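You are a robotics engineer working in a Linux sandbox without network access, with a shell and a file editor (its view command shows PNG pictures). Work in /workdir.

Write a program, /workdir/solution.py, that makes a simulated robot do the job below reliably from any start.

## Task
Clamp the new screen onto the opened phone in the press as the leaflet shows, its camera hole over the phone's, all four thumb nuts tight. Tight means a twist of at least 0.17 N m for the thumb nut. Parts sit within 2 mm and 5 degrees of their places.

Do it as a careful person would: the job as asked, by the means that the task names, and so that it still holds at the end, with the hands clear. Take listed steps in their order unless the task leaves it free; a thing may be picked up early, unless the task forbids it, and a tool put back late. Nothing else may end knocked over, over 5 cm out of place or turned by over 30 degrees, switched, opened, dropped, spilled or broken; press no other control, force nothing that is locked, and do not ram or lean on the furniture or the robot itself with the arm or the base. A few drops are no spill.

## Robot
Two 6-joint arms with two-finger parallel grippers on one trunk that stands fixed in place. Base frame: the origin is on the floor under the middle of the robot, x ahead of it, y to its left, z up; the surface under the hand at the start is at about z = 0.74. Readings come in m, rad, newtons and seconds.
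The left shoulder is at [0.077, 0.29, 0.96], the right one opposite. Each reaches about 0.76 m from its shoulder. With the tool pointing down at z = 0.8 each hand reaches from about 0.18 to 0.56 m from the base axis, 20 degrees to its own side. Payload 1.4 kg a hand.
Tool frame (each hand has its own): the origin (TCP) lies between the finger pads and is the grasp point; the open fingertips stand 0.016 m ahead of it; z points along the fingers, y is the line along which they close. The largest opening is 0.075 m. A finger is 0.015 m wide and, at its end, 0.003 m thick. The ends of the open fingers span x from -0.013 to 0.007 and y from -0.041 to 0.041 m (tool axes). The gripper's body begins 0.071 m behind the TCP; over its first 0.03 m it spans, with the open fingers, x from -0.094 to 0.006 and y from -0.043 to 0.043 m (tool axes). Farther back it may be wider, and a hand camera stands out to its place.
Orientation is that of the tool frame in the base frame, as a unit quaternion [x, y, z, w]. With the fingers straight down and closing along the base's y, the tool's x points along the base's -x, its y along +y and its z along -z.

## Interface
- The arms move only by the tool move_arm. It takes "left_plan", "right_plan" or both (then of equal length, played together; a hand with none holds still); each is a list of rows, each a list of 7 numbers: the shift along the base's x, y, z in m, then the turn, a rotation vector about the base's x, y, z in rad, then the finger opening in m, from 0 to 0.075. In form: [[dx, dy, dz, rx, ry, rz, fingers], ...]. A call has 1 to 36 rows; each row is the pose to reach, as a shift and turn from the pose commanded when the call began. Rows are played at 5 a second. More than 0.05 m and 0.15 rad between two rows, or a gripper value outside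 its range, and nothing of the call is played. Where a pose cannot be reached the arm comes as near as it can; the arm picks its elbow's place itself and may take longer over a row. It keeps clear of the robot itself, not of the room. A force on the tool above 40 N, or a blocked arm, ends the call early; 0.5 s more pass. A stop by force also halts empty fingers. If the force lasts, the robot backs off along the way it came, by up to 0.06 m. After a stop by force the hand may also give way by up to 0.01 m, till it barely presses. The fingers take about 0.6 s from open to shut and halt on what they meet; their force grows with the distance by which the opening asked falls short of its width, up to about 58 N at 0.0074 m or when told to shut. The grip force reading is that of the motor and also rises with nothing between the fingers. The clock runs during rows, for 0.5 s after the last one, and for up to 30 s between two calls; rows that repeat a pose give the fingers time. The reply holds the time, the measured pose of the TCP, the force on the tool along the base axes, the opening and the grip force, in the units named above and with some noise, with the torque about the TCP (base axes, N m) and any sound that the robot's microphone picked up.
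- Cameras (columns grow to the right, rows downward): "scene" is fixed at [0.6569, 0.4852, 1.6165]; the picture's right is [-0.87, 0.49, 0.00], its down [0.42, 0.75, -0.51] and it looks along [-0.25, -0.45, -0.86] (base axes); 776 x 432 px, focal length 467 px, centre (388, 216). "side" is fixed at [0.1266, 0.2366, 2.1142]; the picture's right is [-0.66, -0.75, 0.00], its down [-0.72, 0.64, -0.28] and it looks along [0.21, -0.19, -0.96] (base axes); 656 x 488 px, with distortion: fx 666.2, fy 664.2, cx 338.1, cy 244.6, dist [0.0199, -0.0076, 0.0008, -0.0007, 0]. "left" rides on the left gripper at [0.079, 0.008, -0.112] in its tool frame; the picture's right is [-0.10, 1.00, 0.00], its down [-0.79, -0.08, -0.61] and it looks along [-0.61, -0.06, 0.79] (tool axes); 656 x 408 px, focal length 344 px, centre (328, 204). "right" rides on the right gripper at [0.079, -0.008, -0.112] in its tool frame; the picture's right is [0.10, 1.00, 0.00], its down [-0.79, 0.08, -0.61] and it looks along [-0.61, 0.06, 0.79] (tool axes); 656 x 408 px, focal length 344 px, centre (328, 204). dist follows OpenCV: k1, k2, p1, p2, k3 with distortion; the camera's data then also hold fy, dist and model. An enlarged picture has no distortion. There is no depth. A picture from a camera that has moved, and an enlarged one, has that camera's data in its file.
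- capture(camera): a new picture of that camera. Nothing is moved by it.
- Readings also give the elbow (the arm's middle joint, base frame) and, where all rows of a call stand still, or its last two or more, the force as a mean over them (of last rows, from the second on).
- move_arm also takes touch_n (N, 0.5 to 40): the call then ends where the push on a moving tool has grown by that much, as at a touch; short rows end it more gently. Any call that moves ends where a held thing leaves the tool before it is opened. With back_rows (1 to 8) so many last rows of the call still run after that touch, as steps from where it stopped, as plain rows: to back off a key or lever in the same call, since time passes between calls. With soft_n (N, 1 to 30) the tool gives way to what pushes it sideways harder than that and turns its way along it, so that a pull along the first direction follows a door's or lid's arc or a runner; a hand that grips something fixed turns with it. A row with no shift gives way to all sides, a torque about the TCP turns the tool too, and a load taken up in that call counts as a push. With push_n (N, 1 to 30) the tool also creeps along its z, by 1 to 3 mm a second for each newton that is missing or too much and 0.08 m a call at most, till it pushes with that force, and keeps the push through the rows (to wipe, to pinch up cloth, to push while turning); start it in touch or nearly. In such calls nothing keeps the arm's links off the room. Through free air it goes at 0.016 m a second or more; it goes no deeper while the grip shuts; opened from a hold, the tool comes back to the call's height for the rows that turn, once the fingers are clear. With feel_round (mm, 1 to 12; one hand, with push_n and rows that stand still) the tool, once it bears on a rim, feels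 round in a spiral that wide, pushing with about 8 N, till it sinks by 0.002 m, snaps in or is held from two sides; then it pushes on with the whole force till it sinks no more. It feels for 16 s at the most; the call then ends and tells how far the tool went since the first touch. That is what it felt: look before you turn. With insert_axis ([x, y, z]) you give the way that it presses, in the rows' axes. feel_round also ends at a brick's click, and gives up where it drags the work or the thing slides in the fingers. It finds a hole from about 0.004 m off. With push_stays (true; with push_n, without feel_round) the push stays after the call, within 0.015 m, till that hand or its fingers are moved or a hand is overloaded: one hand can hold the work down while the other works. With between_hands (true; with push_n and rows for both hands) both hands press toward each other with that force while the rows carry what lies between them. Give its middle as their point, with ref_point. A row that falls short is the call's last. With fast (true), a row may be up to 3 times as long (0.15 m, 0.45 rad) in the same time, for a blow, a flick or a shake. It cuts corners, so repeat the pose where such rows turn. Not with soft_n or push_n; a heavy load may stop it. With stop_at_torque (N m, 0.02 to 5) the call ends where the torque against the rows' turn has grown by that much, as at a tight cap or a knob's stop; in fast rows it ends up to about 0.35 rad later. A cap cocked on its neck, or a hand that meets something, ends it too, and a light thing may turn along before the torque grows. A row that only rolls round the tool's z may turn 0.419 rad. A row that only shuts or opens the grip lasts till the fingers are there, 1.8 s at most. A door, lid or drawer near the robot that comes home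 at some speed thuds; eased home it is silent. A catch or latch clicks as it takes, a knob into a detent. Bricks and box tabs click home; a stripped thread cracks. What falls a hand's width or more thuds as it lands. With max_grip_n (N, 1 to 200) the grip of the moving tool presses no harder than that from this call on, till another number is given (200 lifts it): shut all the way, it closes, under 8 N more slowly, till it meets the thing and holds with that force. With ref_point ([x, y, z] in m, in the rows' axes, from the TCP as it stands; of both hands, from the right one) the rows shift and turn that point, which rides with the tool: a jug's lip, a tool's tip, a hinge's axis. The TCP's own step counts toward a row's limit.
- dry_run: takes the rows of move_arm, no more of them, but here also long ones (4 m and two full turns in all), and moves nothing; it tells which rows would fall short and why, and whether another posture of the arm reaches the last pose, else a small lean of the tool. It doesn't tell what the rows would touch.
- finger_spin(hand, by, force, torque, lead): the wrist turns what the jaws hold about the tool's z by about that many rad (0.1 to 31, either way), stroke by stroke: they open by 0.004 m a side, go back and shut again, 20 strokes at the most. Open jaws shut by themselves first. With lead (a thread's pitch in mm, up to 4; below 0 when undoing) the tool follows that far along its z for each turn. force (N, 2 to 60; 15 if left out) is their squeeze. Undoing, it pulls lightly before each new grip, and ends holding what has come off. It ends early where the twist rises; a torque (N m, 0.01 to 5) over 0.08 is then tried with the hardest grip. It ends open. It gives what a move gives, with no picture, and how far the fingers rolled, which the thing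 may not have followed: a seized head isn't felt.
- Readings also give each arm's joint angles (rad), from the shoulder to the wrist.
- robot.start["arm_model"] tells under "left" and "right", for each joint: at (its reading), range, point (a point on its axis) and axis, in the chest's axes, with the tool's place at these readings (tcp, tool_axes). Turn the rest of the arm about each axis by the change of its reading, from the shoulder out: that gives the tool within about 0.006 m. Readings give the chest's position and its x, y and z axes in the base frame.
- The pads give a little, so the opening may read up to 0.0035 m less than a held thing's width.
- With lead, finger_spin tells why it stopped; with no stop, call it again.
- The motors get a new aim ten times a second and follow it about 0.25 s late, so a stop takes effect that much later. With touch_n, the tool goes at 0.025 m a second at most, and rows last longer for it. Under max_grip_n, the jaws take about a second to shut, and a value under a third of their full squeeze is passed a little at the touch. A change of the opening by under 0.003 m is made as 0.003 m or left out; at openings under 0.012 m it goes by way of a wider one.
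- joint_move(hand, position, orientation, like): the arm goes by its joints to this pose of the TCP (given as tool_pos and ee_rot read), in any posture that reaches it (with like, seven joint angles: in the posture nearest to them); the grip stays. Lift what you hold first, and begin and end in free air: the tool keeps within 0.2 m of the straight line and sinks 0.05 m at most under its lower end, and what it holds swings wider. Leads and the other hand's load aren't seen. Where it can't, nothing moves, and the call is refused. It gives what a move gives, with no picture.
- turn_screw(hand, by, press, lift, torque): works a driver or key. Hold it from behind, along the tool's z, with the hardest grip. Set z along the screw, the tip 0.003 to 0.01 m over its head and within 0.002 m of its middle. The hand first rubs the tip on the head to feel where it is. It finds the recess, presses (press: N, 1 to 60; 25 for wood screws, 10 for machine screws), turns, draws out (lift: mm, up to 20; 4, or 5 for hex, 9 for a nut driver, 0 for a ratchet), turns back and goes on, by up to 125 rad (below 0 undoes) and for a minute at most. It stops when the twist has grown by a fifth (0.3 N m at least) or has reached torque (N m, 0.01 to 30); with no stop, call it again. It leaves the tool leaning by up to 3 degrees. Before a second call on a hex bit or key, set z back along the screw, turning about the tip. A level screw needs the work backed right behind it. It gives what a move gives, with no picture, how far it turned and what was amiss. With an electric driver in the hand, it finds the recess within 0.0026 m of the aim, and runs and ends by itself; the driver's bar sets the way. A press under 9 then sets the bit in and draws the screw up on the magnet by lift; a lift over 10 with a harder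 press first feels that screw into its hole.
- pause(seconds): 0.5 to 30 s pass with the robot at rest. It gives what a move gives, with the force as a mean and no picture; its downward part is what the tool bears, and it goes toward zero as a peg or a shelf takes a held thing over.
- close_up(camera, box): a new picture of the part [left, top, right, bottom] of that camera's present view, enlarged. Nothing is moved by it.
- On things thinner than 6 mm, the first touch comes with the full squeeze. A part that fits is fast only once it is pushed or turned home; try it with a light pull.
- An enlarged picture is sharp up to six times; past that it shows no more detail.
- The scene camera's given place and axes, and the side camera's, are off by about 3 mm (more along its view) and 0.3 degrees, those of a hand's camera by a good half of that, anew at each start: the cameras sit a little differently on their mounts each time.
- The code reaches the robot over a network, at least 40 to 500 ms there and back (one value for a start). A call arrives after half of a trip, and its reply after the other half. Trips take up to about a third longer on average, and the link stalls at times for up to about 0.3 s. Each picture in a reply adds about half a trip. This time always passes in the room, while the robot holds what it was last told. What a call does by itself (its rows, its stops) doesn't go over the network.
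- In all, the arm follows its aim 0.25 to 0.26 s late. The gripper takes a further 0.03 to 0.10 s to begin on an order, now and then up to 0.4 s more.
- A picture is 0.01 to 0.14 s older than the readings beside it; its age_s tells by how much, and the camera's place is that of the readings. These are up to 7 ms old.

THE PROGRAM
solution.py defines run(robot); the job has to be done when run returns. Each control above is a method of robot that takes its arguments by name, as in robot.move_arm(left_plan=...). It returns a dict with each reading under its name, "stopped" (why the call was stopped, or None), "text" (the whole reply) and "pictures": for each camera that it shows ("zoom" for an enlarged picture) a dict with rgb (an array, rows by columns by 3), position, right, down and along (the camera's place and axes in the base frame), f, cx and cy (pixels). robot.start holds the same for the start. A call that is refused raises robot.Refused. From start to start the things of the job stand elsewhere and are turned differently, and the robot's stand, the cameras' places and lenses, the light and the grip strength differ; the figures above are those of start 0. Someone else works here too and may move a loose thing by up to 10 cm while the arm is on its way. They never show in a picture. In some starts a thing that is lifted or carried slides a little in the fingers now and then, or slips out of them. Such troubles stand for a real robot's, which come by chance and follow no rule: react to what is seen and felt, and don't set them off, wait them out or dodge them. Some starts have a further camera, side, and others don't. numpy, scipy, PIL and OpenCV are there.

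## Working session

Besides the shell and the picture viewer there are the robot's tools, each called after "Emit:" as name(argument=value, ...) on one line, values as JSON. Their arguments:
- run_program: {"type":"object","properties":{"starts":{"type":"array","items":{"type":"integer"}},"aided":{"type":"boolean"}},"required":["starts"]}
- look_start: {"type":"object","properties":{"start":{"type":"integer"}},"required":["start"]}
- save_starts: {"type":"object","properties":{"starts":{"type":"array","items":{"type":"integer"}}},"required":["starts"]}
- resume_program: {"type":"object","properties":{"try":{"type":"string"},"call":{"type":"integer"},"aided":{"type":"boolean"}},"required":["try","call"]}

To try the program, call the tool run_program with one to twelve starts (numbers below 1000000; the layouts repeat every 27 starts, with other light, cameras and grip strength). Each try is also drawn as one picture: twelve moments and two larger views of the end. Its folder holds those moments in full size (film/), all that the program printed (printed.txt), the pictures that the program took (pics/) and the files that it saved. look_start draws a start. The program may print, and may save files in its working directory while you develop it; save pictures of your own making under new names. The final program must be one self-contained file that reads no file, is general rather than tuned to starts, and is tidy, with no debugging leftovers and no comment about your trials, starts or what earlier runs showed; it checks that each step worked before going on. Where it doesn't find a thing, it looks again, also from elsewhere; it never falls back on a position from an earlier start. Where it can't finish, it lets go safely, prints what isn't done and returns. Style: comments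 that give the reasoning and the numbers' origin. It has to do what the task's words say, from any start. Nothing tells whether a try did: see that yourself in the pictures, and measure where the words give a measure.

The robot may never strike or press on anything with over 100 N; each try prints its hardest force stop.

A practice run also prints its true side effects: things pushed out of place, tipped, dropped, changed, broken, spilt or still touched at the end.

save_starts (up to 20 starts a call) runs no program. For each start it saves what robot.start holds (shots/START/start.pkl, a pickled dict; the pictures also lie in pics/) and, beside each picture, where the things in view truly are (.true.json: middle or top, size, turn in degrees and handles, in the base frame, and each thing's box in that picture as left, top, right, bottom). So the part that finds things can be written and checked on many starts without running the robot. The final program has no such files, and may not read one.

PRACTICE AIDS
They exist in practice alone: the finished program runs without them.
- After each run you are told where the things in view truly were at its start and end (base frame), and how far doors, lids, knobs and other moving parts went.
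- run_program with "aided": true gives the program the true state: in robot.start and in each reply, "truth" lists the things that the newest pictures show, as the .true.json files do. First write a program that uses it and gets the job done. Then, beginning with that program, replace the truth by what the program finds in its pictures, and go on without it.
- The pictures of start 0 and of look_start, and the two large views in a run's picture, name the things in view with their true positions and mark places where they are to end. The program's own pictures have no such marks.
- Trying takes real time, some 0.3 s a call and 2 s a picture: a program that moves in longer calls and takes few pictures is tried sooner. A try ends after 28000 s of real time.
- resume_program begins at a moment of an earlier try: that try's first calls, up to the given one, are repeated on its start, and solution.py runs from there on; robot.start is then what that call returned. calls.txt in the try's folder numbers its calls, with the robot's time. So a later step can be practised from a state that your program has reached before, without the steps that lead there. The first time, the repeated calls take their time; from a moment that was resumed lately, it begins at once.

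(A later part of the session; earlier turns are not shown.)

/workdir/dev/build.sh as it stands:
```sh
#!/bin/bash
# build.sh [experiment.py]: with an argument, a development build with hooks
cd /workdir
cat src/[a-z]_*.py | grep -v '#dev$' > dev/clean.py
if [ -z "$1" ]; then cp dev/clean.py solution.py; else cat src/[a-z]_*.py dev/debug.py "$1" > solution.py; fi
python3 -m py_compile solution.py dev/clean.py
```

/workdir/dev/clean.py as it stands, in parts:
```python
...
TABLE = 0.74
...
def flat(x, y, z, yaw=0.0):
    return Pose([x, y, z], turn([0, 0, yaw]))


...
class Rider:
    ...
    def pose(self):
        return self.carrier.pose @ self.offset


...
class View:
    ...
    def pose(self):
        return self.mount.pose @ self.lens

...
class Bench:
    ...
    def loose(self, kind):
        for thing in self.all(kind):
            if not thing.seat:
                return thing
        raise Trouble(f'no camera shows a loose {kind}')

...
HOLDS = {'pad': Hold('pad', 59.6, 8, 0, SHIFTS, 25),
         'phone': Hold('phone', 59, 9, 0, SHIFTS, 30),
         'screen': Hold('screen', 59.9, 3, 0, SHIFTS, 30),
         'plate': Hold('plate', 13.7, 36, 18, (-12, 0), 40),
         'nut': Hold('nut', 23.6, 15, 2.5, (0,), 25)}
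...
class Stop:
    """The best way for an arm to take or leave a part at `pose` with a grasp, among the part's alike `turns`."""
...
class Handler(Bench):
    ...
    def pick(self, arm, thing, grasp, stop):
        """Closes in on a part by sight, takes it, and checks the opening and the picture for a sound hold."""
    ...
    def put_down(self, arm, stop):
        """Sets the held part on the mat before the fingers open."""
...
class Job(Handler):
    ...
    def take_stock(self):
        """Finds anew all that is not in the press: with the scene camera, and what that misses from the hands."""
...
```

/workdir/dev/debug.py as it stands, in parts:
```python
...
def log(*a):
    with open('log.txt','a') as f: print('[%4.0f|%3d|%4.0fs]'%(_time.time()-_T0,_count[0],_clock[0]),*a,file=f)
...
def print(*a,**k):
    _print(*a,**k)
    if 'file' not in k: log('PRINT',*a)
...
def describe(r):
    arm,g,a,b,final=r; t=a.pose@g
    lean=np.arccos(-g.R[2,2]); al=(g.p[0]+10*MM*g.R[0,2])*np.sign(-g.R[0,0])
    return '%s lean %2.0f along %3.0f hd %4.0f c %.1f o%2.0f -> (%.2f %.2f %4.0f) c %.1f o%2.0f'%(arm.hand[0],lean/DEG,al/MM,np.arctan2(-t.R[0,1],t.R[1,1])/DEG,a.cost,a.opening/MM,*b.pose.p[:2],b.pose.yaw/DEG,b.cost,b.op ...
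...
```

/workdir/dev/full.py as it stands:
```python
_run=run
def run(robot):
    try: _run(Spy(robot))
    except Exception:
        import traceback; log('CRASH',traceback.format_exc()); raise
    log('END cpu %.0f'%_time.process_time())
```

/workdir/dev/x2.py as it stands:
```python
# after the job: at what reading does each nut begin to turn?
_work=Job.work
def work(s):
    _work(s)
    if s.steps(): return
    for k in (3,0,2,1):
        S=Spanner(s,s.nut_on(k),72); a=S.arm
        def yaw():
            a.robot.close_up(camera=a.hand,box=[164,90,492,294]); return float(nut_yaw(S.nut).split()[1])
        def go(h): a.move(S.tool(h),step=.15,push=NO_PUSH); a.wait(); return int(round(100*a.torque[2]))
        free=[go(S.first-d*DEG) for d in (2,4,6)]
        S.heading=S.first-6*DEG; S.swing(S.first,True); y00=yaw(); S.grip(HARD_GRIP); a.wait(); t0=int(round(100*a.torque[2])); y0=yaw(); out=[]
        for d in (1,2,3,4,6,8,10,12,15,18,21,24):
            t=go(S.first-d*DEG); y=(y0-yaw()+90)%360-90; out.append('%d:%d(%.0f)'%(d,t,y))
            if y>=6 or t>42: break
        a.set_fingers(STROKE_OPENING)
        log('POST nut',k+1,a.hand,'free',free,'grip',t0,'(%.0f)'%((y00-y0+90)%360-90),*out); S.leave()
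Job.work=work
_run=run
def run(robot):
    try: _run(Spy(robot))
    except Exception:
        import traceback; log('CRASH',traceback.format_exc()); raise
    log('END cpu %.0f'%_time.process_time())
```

```bash
cd /workdir; grep -E "EXP" runs/056_start245/log.txt | cut -d']' -f2- | sed 's/, \[[0-9., -]*\])/)/g'
```

```text
 EXP nut 1 g:0 8:2[4,8](8) 16:3[5,-1](16) 24:5[8,4](24) 32:2[11,1](32) 40:4[11,-2](40) 48:4[-4,-2](48) 56:3[20,-2](56) 64:4[11,-1](64) 72:1[8,1](72)
 EXP nut 1 g:-1 8:3[-1,-12](80) 16:4[-4,-12](88) 24:3[7,9](96) 32:7[14,13](104) 40:3[6,11](112) 48:2[12,3](120) 56:5[21,3](128) 64:6[21,-2](135) 72:10[-1,20](143)
 EXP nut 1 g:4 8:10[6,-21](150) 16:17[7,-7](158) 24:28[3,-1](165) 32:41[-9,26](173)
 EXP state [('press pad', -90.0), ('ned phone', -90.0), ('ed screen', -90.0), ('ess plate', -90.0), ('thumb nut', -154.0), ('thumb nut', 20.0), ('thumb nut', 20.0), ('thumb nut', 55.0), ('press bed', -90.0), ('s leaflet', -92.0)]
 EXP nut 2 g:2 8:9[-1,6](7) 16:10[10,19](15) 24:8[1,5](23) 32:10[3,5](31) 40:10[0,1](39) 48:12[0,-1](47) 56:14[2,-5](55) 64:11[2,-5](62) 72:16[1,2](70)
 EXP nut 2 g:0 8:11[3,31](77) 16:15[3,25](84) 24:15[-3,23](87) 32:18[9,17](93) 40:23[11,2](100) 48:25[0,-2](108) 56:26[2,-2](115) 64:33[-3,5](122) 72:40[-2,18](129)
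 EXP state [('press pad', -90.0), ('ned phone', -90.0), ('ed screen', -90.0), ('ess plate', -90.0), ('thumb nut', -154.0), ('thumb nut', -109.0), ('thumb nut', 20.0), ('thumb nut', 55.0), ('press bed', -90.0), ('s leaflet', -92.0)]
 EXP nut 3 g:3 8:0[3,9](8) 16:7[-9,-23](16) 24:3[2,8](25) 32:4[18,18](33) 40:5[-5,2](41) 48:4[-15,14](49) 56:8[1,2](57) 64:5[-7,17](65) 72:2[4,2](73)
 EXP nut 3 g:-4 8:0[6,23](81) 16:3[6,28](88) 24:2[15,23](96) 32:-2[1,-1](104) 40:6[16,16](112) 48:13[4,-4](119) 56:14[17,7](126) 64:21[-8,2](132) 72:28[-8,15](138)
 EXP nut 3 g:-1 8:16[10,-20](138) 16:34[2,-18](141) 24:45[2,12](148)
 EXP state [('press pad', -90.0), ('ned phone', -90.0), ('ed screen', -90.0), ('ess plate', -90.0), ('thumb nut', -154.0), ('thumb nut', -109.0), ('thumb nut', -128.0), ('thumb nut', 55.0), ('press bed', -90.0), ('s leaflet', -92.0)]
 EXP nut 4 g:-2 8:0[0,-21](8) 16:0[-2,-9](16) 24:-1[-1,-8](24) 32:1[4,-5](32) 40:1[-4,-11](40) 48:-2[2,3](48) 56:-1[3,-1](56) 64:-1[-7,10](64) 72:-5[-2,-1](72)
 EXP nut 4 g:0 8:1[-6,8](80) 16:0[2,5](88) 24:3[9,-1](95) 32:1[0,-2](103) 40:0[5,-5](112) 48:-1[-8,3](119) 56:4[0,-1](127) 64:12[6,7](134) 72:17[21,11](142)
 EXP nut 4 g:8 8:25[3,-5](148) 16:41[5,-17](155)
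 EXP state [('press pad', -90.0), ('ned phone', -90.0), ('ed screen', -90.0), ('ess plate', -90.0), ('thumb nut', -153.0), ('thumb nut', -109.0), ('thumb nut', -128.0), ('thumb nut', -100.0), ('press bed', -90.0), ('s leaflet', -92.0)]
 EXP nut 1 g:10 3:34[5,11](1) 6:39[9,-10](1) 9:37[3,-3](1) 12:32[15,-1](1) 15:28[10,9](1) 18:16[7,2](2) 21:9[4,-21](2) 24:23[-4,4](2) 27:39[5,0](2) 30:49[-4,24](2)
 EXP state [('press pad', -90.0), ('ned phone', -90.0), ('ed screen', -90.0), ('ess plate', -90.0), ('thumb nut', -155.0), ('thumb nut', -109.0), ('thumb nut', -128.0), ('thumb nut', -100.0), ('press bed', -90.0), ('s leaflet', -92.0)]
 EXP nut 2 g:-2 3:13[6,-24](0) 6:17[-8,3](0) 9:21[-5,-13](1) 12:25[3,15](2) 15:28[3,11](5) 18:31[6,16](7) 21:33[-5,-4](9) 24:35[2,6](12) 27:45[3,12](14)
 EXP state [('press pad', -90.0), ('ned phone', -90.0), ('ed screen', -90.0), ('ess plate', -90.0), ('thumb nut', -155.0), ('thumb nut', -123.0), ('thumb nut', -128.0), ('thumb nut', -100.0), ('press bed', -90.0), ('s leaflet', -92.0)]
 EXP nut 3 g:1 3:30[-1,-13](0) 6:35[-5,-19](1) 9:30[1,-5](1) 12:28[3,-10](1) 15:17[17,3](1) 18:19[8,-8](1) 21:21[10,17](2) 24:32[-2,-3](2) 27:39[1,-17](3) 30:51[-8,19](4)
 EXP state [('press pad', -90.0), ('ned phone', -90.0), ('ed screen', -90.0), ('ess plate', -90.0), ('thumb nut', -155.0), ('thumb nut', -123.0), ('thumb nut', -132.0), ('thumb nut', -100.0), ('press bed', -90.0), ('s leaflet', -92.0)]
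 EXP nut 4 g:-3 3:16[8,-14](0) 6:22[-8,-14](0) 9:26[2,-12](1) 12:41[1,8](1)
 EXP state [('press pad', -90.0), ('ned phone', -90.0), ('ed screen', -90.0), ('ess plate', -90.0), ('thumb nut', -155.0), ('thumb nut', -123.0), ('thumb nut', -132.0), ('thumb nut', -101.0), ('press bed', -90.0), ('s leaflet', -92.0)]
 EXP nut 3 g:-3 8:-28[-3,-9](-1) 16:-11[6,-17](-2) 24:-32[-9,-9](-2) 32:-32[-15,6](-9) 40:-21[-4,9](-18) 48:-20[-12,-3](-27) 56:-7[1,10](-35) 64:-4[-8,-24](-43) 72:-5[-10,-6](-52)
 EXP nut 3 g:5 8:2[-26,18](-60) 16:1[-6,2](-68) 24:3[-2,3](-75) 32:0[3,-6](-83) 40:0[-5,8](-91) 48:2[-7,4](-99) 56:1[0,-14](-107)
 EXP state [('press pad', -90.0), ('ned phone', -90.0), ('ed screen', -90.0), ('ess plate', -90.0), ('thumb nut', -155.0), ('thumb nut', -123.0), ('thumb nut', -25.0), ('thumb nut', -101.0), ('press bed', -90.0), ('s leaflet', -92.0)]
 EXP nut 4 g:10 8:-24[4,-2](-2) 16:-17[-5,2](-10) 24:-10[8,-8](-19) 32:-4[-4,1](-27) 40:-4[4,0](-35) 48:-1[3,-1](-43) 56:-1[6,7](-52) 64:-5[-1,4](-59) 72:0[6,1](-68)
 EXP nut 4 g:4 8:1[4,-9](-76) 16:-1[9,-11](-84) 24:0[8,-7](-92) 32:-4[5,-3](-99) 40:-3[0,1](-108)
 EXP state [('press pad', -90.0), ('ned phone', -90.0), ('ed screen', -90.0), ('ess plate', -90.0), ('thumb nut', -155.0), ('thumb nut', -123.0), ('thumb nut', -25.0), ('thumb nut', 7.0), ('press bed', -90.0), ('s leaflet', -92.0)]
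 EXP nut 1 g:7 3:38[16,8](0) 6:43[8,5](0)
 EXP state [('press pad', -90.0), ('ned phone', -90.0), ('ed screen', -90.0), ('ess plate', -90.0), ('thumb nut', -155.0), ('thumb nut', -123.0), ('thumb nut', -25.0), ('thumb nut', 7.0), ('press bed', -90.0), ('s leaflet', -92.0)]
 EXP nut 2 g:5 3:36[9,-6](0) 6:41[23,7](1)
 EXP state [('press pad', -90.0), ('ned phone', -90.0), ('ed screen', -90.0), ('ess plate', -90.0), ('thumb nut', -155.0), ('thumb nut', -124.0), ('thumb nut', -25.0), ('thumb nut', 7.0), ('press bed', -90.0), ('s leaflet', -92.0)]
```

```bash
cd /workdir && cat > dev/t72.py <<'EOF'
import re,glob,sys,numpy as np
for f in sorted(sum([glob.glob('/workdir/runs/%s_*/log.txt'%a) for a in sys.argv[1:]],[])):
    N={};k=None;mode=None
    for l in open(f):
        m=re.search(r'STEP (running down|tightening) nut (\d)',l)
        if m: mode,k=m[1],int(m[2]); continue
        if 'POST' in l or 'STEP' in l: k=None
        if k is None: continue
        m=re.search(r'gauge \(([^)]*)\) \(([\d.]+)\) T (-?[\d.]+) ([\d.]+)',l)
        if m:
            seat,y,z=float(m[2]),float(m[3]),float(m[4])*1000-740
            n=N.setdefault(k,dict(y0=y,y=y,seat=seat,turn=0,lo=-99,hi=99,first=None,run=0))
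            exp=(n['seat']-seat)*360 if mode=='running down' else 30
            d=exp+((n['y']-y-exp+180)%360-180)
            if n.get('reset'): d=n['reset']+exp+((n['y']-y-exp-n['reset']+180)%360-180)
            dz=float(m[1].split()[2]); n['reset']=0
            if abs(dz)>=.8 and mode=='running down': n['reset']=dz*360*.99; n['r']=1
            n['turn']+=d; n['y'],n['seat']=y,seat
            if mode=='running down': n['run']=n['turn']
            n['lo']=max(n['lo'],z-.5+n['turn']/360); n['hi']=min(n['hi'],z+.5+n['turn']/360)
    if N: print(f.split('/')[3][:3],f.split('/')[3][9:],' | '.join('n%d y0 %4.0f z0 %.2f-%.2f run %4.0f tot %4.0f end %5.0f%s'%(k,n['y0'],n['lo'],n['hi'],n['run'],n['turn'],n['y0']-n['turn']+2160,'r' if n.get('r') else ' ') for k,n in sorted(N.items())))
EOF
python3 dev/t72.py 049 050 051 054 055
```

```text
049 108 n1 y0  -64 z0 51.70-51.83 run 2067 tot 2230 end  -134  | n2 y0  -77 z0 51.59-51.81 run 2062 tot 2194 end  -111  | n3 y0  -80 z0 51.59-52.24 run 2067 tot 2190 end  -110  | n4 y0  -93 z0 51.64-51.82 run 2068 tot 2210 end  -143 
049 126 n1 y0  -48 z0 51.70-52.09 run 2066 tot 2233 end  -121  | n2 y0  -62 z0 51.61-51.81 run 2062 tot 2201 end  -103  | n3 y0  -63 z0 51.60-52.26 run 2072 tot 2195 end   -98  | n4 y0  -34 z0 51.62-51.79 run 2055 tot 2204 end   -78 
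049 37 n1 y0  -75 z0 52.01-52.21 run 2342 tot 2342 end  -257  | n2 y0  -60 z0 52.60-52.50 run 2416 tot 2553 end  -453r | n3 y0  -60 z0 51.61-51.81 run 2060 tot 2201 end  -101  | n4 y0  -45 z0 51.62-51.81 run 2062 tot 2202 end   -87 
049 55 n1 y0  -76 z0 51.67-52.08 run 2067 tot 2223 end  -139  | n2 y0  -75 z0 51.60-51.82 run 2064 tot 2195 end  -110  | n3 y0  -60 z0 51.76-52.01 run 2060 tot 2195 end   -95  | n4 y0  -59 z0 51.63-51.82 run 2063 tot 2208 end  -107 
049 57 n1 y0  -61 z0 51.74-52.08 run 2067 tot 2202 end  -103  | n2 y0  -90 z0 51.62-51.81 run 2193 tot 2202 end  -132  | n3 y0  -45 z0 51.62-51.86 run 2045 tot 2204 end   -89  | n4 y0  104 z0 51.60-51.81 run 2063 tot 2196 end    68 
049 60 n1 y0  -73 z0 51.69-52.09 run 2068 tot 2223 end  -136  | n2 y0  -58 z0 51.60-52.02 run 2061 tot 2197 end   -95  | n3 y0  -74 z0 51.70-52.10 run 2073 tot 2201 end  -115  | n4 y0  -58 z0 51.62-52.02 run 2058 tot 2204 end  -102 
049 65 n1 y0  -75 z0 51.79-51.88 run 2083 tot 2263 end  -178r | n2 y0  -75 z0 51.52-51.81 run 2061 tot 2166 end   -81  | n3 y0  -75 z0 51.68-51.96 run 2065 tot 2171 end   -86  | n4 y0  -60 z0 51.76-52.24 run 2068 tot 2223 end  -123 
049 71 n1 y0  -75 z0 51.73-51.86 run 2069 tot 2240 end  -155  | n2 y0  -74 z0 51.72-52.12 run 2052 tot 2188 end  -102  | n3 y0  -59 z0 51.62-51.79 run 2060 tot 2203 end  -102  | n4 y0  -74 z0 51.67-52.04 run 2059 tot 2223 end  -137 
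049 73 n1 y0 -116 z0 51.71-51.89 run 2065 tot 2236 end  -192  | n2 y0  -82 z0 51.79-52.15 run 2058 tot 2231 end  -153  | n3 y0 -100 z0 51.72-52.08 run 2067 tot 2240 end  -180  | n4 y0  -82 z0 51.64-51.80 run 2064 tot 2210 end  -132 
049 92 n1 y0  -74 z0 51.69-51.89 run 2075 tot 2228 end  -142  | n2 y0  -60 z0 51.59-51.81 run 2065 tot 2192 end   -92  | n3 y0  -90 z0 51.68-51.96 run 2063 tot 2196 end  -126  | n4 y0  -75 z0 51.66-51.89 run 2065 tot 2216 end  -131 
051 140 n1 y0  -63 z0 51.68-51.96 run 2067 tot 2216 end  -119  | n2 y0  -77 z0 51.59-51.90 run 2067 tot 2194 end  -111  | n3 y0  -64 z0 51.61-51.94 run 2085 tot 2199 end  -103  | n4 y0  -62 z0 51.62-51.82 run 2064 tot 2205 end  -107 
051 141 n1 y0  -75 z0 51.69-52.10 run 2069 tot 2223 end  -138  | n2 y0  -74 z0 51.59-52.03 run 2064 tot 2193 end  -107  | n3 y0  -59 z0 51.69-52.10 run 2066 tot 2192 end   -91  | n4 y0  -60 z0 51.62-52.01 run 2052 tot 2204 end  -104 
051 145 n1 y0  -75 z0 51.74-52.23 run 2062 tot 2246 end  -161  | n2 y0  -75 z0 52.66-52.50 run 2424 tot 2576 end  -491r | n3 y0  -60 z0 51.61-51.82 run 2064 tot 2199 end   -99  | n4 y0  -45 z0 51.63-51.80 run 2060 tot 2206 end   -91 
051 150 n1 y0 -104 z0 51.75-52.00 run 2055 tot 2236 end  -180  | n2 y0  -75 z0 52.77-52.13 run 2410 tot 2616 end  -531r | n3 y0  -89 z0 51.62-52.08 run 2065 tot 2204 end  -133  | n4 y0  -74 z0 51.81-52.15 run 2063 tot 2269 end  -183 
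051 152 n1 y0  -74 z0 51.72-52.09 run 2063 tot 2239 end  -153  | n2 y0  -73 z0 51.59-51.88 run 2064 tot 2193 end  -106  | n3 y0  -74 z0 51.76-52.08 run 2084 tot 2200 end  -114  | n4 y0  -44 z0 51.62-52.04 run 2058 tot 2204 end   -88 
051 154 n1 y0  -84 z0 51.67-51.90 run 2068 tot 2223 end  -147  | n2 y0  -83 z0 51.62-51.80 run 2061 tot 2202 end  -125  | n3 y0  -83 z0 51.63-52.06 run 2060 tot 2207 end  -130  | n4 y0  -56 z0 51.62-51.80 run 2062 tot 2204 end  -100 
051 163 n1 y0  -75 z0 51.89-52.08 run 2065 tot 2300 end  -215  | n2 y0  -75 z0 51.56-51.81 run 2060 tot 2183 end   -98  | n3 y0  -75 z0 51.76-52.01 run 2061 tot 2192 end  -107  | n4 y0  -60 z0 51.64-51.81 run 2058 tot 2212 end  -112 
051 170 n1 y0  -51 z0 51.68-52.08 run 2067 tot 2225 end  -116  | n2 y0  -79 z0 51.62-52.03 run 2059 tot 2205 end  -124  | n3 y0  -64 z0 51.69-52.09 run 2069 tot 2229 end  -133  | n4 y0  -20 z0 52.63-52.50 run 2428 tot 2567 end  -427r
051 174 n1 y0  -65 z0 51.69-51.96 run 2070 tot 2221 end  -126  | n2 y0 -100 z0 51.61-51.89 run 2069 tot 2200 end  -140  | n3 y0  -77 z0 51.60-51.89 run 2073 tot 2197 end  -114  | n4 y0  -54 z0 51.62-51.82 run 2063 tot 2204 end   -98 
051 176 n1 y0  -76 z0 51.77-51.90 run 2072 tot 2259 end  -175  | n2 y0  -77 z0 51.58-52.03 run 2061 tot 2189 end  -106  | n3 y0  -77 z0 51.66-52.08 run 2051 tot 2184 end  -101  | n4 y0  -45 z0 51.66-51.90 run 2065 tot 2217 end  -102 
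054 216 n1 y0  -65 z0 51.67-52.04 run 2062 tot 2222 end  -127  | n2 y0  -80 z0 51.59-51.82 run 2068 tot 2191 end  -111  | n3 y0  -78 z0 51.59-52.24 run 2067 tot 2168 end   -86  | n4 y0  -33 z0 51.62-51.81 run 2062 tot 2205 end   -78 
054 217 n1 y0  -75 z0 51.69-52.09 run 2065 tot 2227 end  -142  | n2 y0  -61 z0 51.59-51.81 run 2062 tot 2191 end   -92  | n3 y0  -60 z0 51.63-51.89 run 2064 tot 2206 end  -106  | n4 y0  -60 z0 51.63-51.81 run 2062 tot 2206 end  -106 
054 223 n1 y0  -77 z0 51.70-52.24 run 2066 tot 2231 end  -148  | n2 y0  -77 z0 51.60-51.81 run 2064 tot 2195 end  -112  | n3 y0  -76 z0 51.76-52.02 run 2066 tot 2191 end  -107  | n4 y0  -61 z0 51.63-51.82 run 2067 tot 2207 end  -108 
054 225 n1 y0  -75 z0 51.68-51.90 run 2069 tot 2223 end  -138  | n2 y0  -77 z0 51.59-51.83 run 2066 tot 2193 end  -110  | n3 y0  -61 z0 51.68-52.10 run 2060 tot 2205 end  -106  | n4 y0  -61 z0 51.63-51.90 run 2069 tot 2206 end  -107 
054 229 n1 y0  -59 z0 51.70-51.89 run 2070 tot 2222 end  -121  | n2 y0  -90 z0 51.69-52.09 run 2064 tot 2192 end  -122  | n3 y0  -75 z0 51.76-51.82 run 2069 tot 2254 end  -169  | n4 y0  -30 z0 51.80-52.24 run 2068 tot 2267 end  -137 
054 230 n1 y0  -76 z0 51.67-51.92 run 2078 tot 2221 end  -137  | n2 y0  -62 z0 51.60-51.82 run 2067 tot 2196 end   -98  | n3 y0  -79 z0 51.67-52.09 run 2062 tot 2191 end  -110  | n4 y0  -62 z0 51.76-52.24 run 2065 tot 2202 end  -104 
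054 233 n1 y0  -44 z0 51.69-51.87 run 2075 tot 2228 end  -112  | n2 y0  -59 z0 51.74-51.99 run 2054 tot 2201 end  -100  | n3 y0  -74 z0 51.67-51.79 run 2053 tot 2221 end  -135  | n4 y0  -74 z0 51.67-52.04 run 2059 tot 2223 end  -137 
054 234 n1 y0  -33 z0 51.69-52.09 run 2044 tot 2228 end  -101  | n2 y0  -46 z0 51.61-51.79 run 2057 tot 2200 end   -86  | n3 y0  -63 z0 51.62-52.26 run 2073 tot 2187 end   -90  | n4 y0  -47 z0 51.61-51.81 run 2055 tot 2201 end   -88 
054 235 n1 y0  -82 z0 51.86-51.90 run 2068 tot 2194 end  -116  | n2 y0  -76 z0 51.58-51.80 run 2059 tot 2188 end  -104  | n3 y0  -84 z0 51.63-52.08 run 2066 tot 2193 end  -117  | n4 y0  -59 z0 51.65-51.80 run 2061 tot 2213 end  -112 
055 220 n1 y0  -56 z0 51.69-51.90 run 2068 tot 2226 end  -122  | n2 y0  -68 z0 51.59-51.82 run 2061 tot 2194 end  -102  | n3 y0  -70 z0 51.62-52.09 run 2069 tot 2203 end  -113  | n4 y0  -38 z0 51.66-51.82 run 2066 tot 2219 end   -97 
055 229 n1 y0  -60 z0 51.76-51.82 run 2071 tot 2227 end  -127  | n2 y0  -90 z0 51.68-52.09 run 2065 tot 2143 end   -73  | n3 y0  -72 z0 51.71-51.82 run 2066 tot 2234 end  -146  | n4 y0  -30 z0 51.78-52.26 run 2072 tot 2203 end   -73 
055 235 n1 y0  -83 z0 51.69-51.90 run 2066 tot 2228 end  -151  | n2 y0  -91 z0 52.61-52.50 run 2415 tot 2561 end  -492r | n3 y0  -84 z0 51.62-52.08 run 2066 tot 2202 end  -126  | n4 y0  -67 z0 51.64-51.81 run 2062 tot 2209 end  -116 
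055 245 n1 y0  -75 z0 51.69-51.96 run 2066 tot 2224 end  -139  | n2 y0  -75 z0 52.60-52.50 run 2425 tot 2556 end  -471r | n3 y0  -75 z0 51.61-52.02 run 2065 tot 2198 end  -113  | n4 y0  -45 z0 51.64-51.81 run 2060 tot 2211 end   -96 
055 246 n1 y0  -75 z0 51.71-52.06 run 2059 tot 2235 end  -150  | n2 y0  -60 z0 52.61-52.50 run 2415 tot 2560 end  -460r | n3 y0  -75 z0 51.61-51.99 run 2041 tot 2199 end  -114  | n4 y0  -60 z0 51.64-51.81 run 2058 tot 2207 end  -107 
055 248 n1 y0  -17 z0 51.79-51.94 run 2063 tot 2265 end  -122  | n2 y0  -92 z0 51.60-51.89 run 2064 tot 2197 end  -129  | n3 y0  -76 z0 51.61-51.92 run 2076 tot 2200 end  -116  | n4 y0  -62 z0 51.85-52.16 run 2056 tot 2287 end  -189 
055 251 n1 y0  -58 z0 51.69-52.08 run 2067 tot 2227 end  -125  | n2 y0  -77 z0 51.59-52.04 run 2057 tot 2193 end  -110  | n3 y0  -69 z0 51.60-51.88 run 2069 tot 2195 end  -104  | n4 y0  -52 z0 52.16-52.50 run 2344 tot 2355 end  -247r
055 255 n1 y0  -22 z0 51.68-51.94 run 2065 tot 2224 end   -86  | n2 y0  -80 z0 51.62-51.90 run 2068 tot 2203 end  -123  | n3 y0  -82 z0 51.60-51.89 run 2071 tot 2194 end  -116  | n4 y0  -65 z0 51.63-51.81 run 2059 tot 2206 end  -111 
```

```bash
cd /workdir && cat dev/only.py; cat > dev/near.py <<'EOF'
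_stack=Job.stack; _once=[0]
def stack(s,kind):
    if kind=='screen' and not _once[0]:
        _once[0]=1; t=s.loose('screen'); hold=HOLDS['screen']; others=[o for o in s.things if o is not t]; best=None
        goal=flat(t.pose.p[0]-.098,t.pose.p[1],TABLE,t.pose.yaw)
        for arm in s.arms:
            for g,c in zip(hold.grasps,hold.costs):
                a,b=Stop(arm,hold,g,t.pose,others),Stop(arm,hold,g,goal,others)
                if best is None or a.cost+b.cost+c<best[0]: best=(a.cost+b.cost+c,arm,g,a,b)
        log('NEAR',best[0],describe((*best[1:],False)))
        s.pick(best[1],t,best[2],best[3]); s.put_down(best[1],best[4]); s.take_stock()
    _stack(s,kind)
Job.stack=stack
_steps2=Job.steps
Job.steps=lambda s:[x for x in _steps2(s) if 'nut' not in x[0] and 'plate' not in x[0]]
EOF
cat dev/near.py dev/full.py > dev/x2.py; dev/build.sh dev/x2.py
```

```text
_steps=Job.steps
Job.steps=lambda s:[x for x in _steps(s) if x[0].startswith(('sight','right','laying','setting'))]
```

Emit:
run_program(starts=[274,271,270,286], aided=true)

```text
start 274: the program ran to its end; ended at 436 s after 299 calls; force stops 0; side effects: none; picture: runs/057_start274/film.png
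truly, at the start (base frame, m): red press pad middle [0.526, -0.24, 0.748], turned -84.0 degrees; gold opened phone middle [0.477, 0.195, 0.748], turned -93.0 degrees; white-rimmed screen middle [0.446, 0.247, 0.754], turned -159.0 degrees; clear press plate middle [0.514, -0.133, 0.762], turned -84.0 degrees; thumb nut middle [0.407, -0.102, 0.751], turned -84.0 degrees; thumb nut middle [0.412, -0.154, 0.751], turned -84.0 degrees; thumb nut middle [0.418, -0.206, 0.751], turned -84.0 degrees; thumb nut middle [0.423, -0.257, 0.751], turned -84.0 degrees; screen press bed middle [0.51, 0.04, 0.769], turned -90.0 degrees; blue parts tray middle [0.494, -0.171, 0.745], turned -84.0 degrees; blue parts tray middle [0.479, 0.241, 0.745], turned -93.0 degrees; screen press leaflet middle [0.754, 0.037, 0.873], turned -84.0 degrees
truly, at the end (base frame, m): red press pad middle [0.51, 0.04, 0.758], turned -90.0 degrees; gold opened phone middle [0.51, 0.04, 0.766], turned -90.0 degrees; white-rimmed screen middle [0.51, 0.04, 0.772], turned -90.0 degrees; clear press plate middle [0.515, -0.133, 0.762], turned -84.0 degrees; thumb nut middle [0.407, -0.102, 0.751], turned -84.0 degrees; thumb nut middle [0.412, -0.154, 0.751], turned -84.0 degrees; thumb nut middle [0.418, -0.206, 0.751], turned -84.0 degrees; thumb nut middle [0.423, -0.257, 0.751], turned -84.0 degrees; blue parts tray middle [0.479, 0.241, 0.745], turned -93.0 degrees
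The screen is clamped on; all four nuts hold against 0.3 N m.

start 271: the program ran to its end; ended at 431 s after 300 calls; force stops 0; side effects: none; picture: runs/057_start271/film.png
truly, at the start (base frame, m): red press pad middle [0.513, -0.33, 0.748], turned -90.0 degrees; gold opened phone middle [0.525, 0.112, 0.748], turned -96.0 degrees; white-rimmed screen middle [0.476, 0.198, 0.753], turned -24.0 degrees; clear press plate middle [0.514, -0.222, 0.762], turned -90.0 degrees; thumb nut middle [0.41, -0.179, 0.751], turned -90.0 degrees; thumb nut middle [0.41, -0.231, 0.751], turned -90.0 degrees; thumb nut middle [0.41, -0.283, 0.751], turned -90.0 degrees; thumb nut middle [0.409, -0.335, 0.751], turned -90.0 degrees; blue parts tray middle [0.489, -0.257, 0.745], turned -90.0 degrees; screen press bed middle [0.51, -0.06, 0.769], turned -90.0 degrees; blue parts tray middle [0.53, 0.158, 0.745], turned -96.0 degrees
truly, at the end (base frame, m): red press pad middle [0.51, -0.06, 0.758], turned -90.0 degrees; gold opened phone middle [0.51, -0.06, 0.766], turned -90.0 degrees; white-rimmed screen middle [0.51, -0.06, 0.772], turned -90.0 degrees; clear press plate middle [0.514, -0.221, 0.762], turned -90.0 degrees; thumb nut middle [0.41, -0.179, 0.751], turned -90.0 degrees; thumb nut middle [0.41, -0.231, 0.751], turned -90.0 degrees; thumb nut middle [0.41, -0.283, 0.751], turned -90.0 degrees; thumb nut middle [0.409, -0.335, 0.751], turned -90.0 degrees; blue parts tray middle [0.489, -0.257, 0.745], turned -90.0 degrees
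The screen is clamped on; all four nuts hold against 0.3 N m.

start 270: the program ran to its end; ended at 401 s after 334 calls; force stops 0; side effects: none; picture: runs/057_start270/film.png
truly, at the start (base frame, m): red press pad middle [0.515, -0.193, 0.748], turned -95.0 degrees; gold opened phone middle [0.535, 0.25, 0.748], turned -84.0 degrees; white-rimmed screen middle [0.53, 0.26, 0.754], turned -175.0 degrees; clear press plate middle [0.525, -0.085, 0.762], turned -95.0 degrees; thumb nut middle [0.426, -0.033, 0.751], turned -95.0 degrees; thumb nut middle [0.421, -0.085, 0.751], turned -95.0 degrees; thumb nut middle [0.416, -0.137, 0.751], turned -95.0 degrees; thumb nut middle [0.411, -0.189, 0.751], turned -95.0 degrees; blue parts tray middle [0.497, -0.118, 0.745], turned -95.0 degrees; screen press bed middle [0.51, 0.09, 0.769], turned -90.0 degrees; blue parts tray middle [0.531, 0.296, 0.745], turned -84.0 degrees
truly, at the end (base frame, m): red press pad middle [0.51, 0.09, 0.758], turned -90.0 degrees; gold opened phone middle [0.51, 0.09, 0.766], turned -90.0 degrees; white-rimmed screen middle [0.51, 0.09, 0.772], turned -90.0 degrees; clear press plate middle [0.525, -0.085, 0.762], turned -95.0 degrees; thumb nut middle [0.426, -0.033, 0.751], turned -95.0 degrees; thumb nut middle [0.421, -0.085, 0.751], turned -95.0 degrees; thumb nut middle [0.416, -0.137, 0.751], turned -95.0 degrees; thumb nut middle [0.411, -0.189, 0.751], turned -95.0 degrees; blue parts tray middle [0.531, 0.296, 0.745], turned -84.0 degrees
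The screen is clamped on; all four nuts hold against 0.3 N m.

start 286: the program ran to its end; ended at 430 s after 305 calls; force stops 0; side effects: none; picture: runs/057_start286/film.png
truly, at the start (base frame, m): red press pad middle [0.531, -0.292, 0.748], turned -89.0 degrees; gold opened phone middle [0.511, 0.199, 0.748], turned -98.0 degrees; white-rimmed screen middle [0.53, 0.24, 0.754], turned -116.0 degrees; clear press plate middle [0.529, -0.184, 0.762], turned -89.0 degrees; thumb nut middle [0.424, -0.144, 0.751], turned -89.0 degrees; thumb nut middle [0.425, -0.196, 0.751], turned -89.0 degrees; thumb nut middle [0.426, -0.248, 0.751], turned -89.0 degrees; thumb nut middle [0.427, -0.3, 0.751], turned -89.0 degrees; blue parts tray middle [0.504, -0.221, 0.745], turned -89.0 degrees; screen press bed middle [0.51, -0.01, 0.769], turned -90.0 degrees; blue parts tray middle [0.517, 0.244, 0.745], turned -98.0 degrees
truly, at the end (base frame, m): red press pad middle [0.51, -0.01, 0.758], turned -90.0 degrees; gold opened phone middle [0.51, -0.01, 0.766], turned -90.0 degrees; white-rimmed screen middle [0.51, -0.01, 0.772], turned -90.0 degrees; clear press plate middle [0.529, -0.184, 0.762], turned -89.0 degrees; thumb nut middle [0.424, -0.144, 0.751], turned -89.0 degrees; thumb nut middle [0.425, -0.196, 0.751], turned -89.0 degrees; thumb nut middle [0.426, -0.248, 0.751], turned -89.0 degrees; thumb nut middle [0.427, -0.3, 0.751], turned -89.0 degrees; blue parts tray middle [0.504, -0.221, 0.745], turned -89.0 degrees; blue parts tray middle [0.517, 0.244, 0.745], turned -98.0 degrees
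The screen is clamped on; all four nuts hold against 0.3 N m.
```

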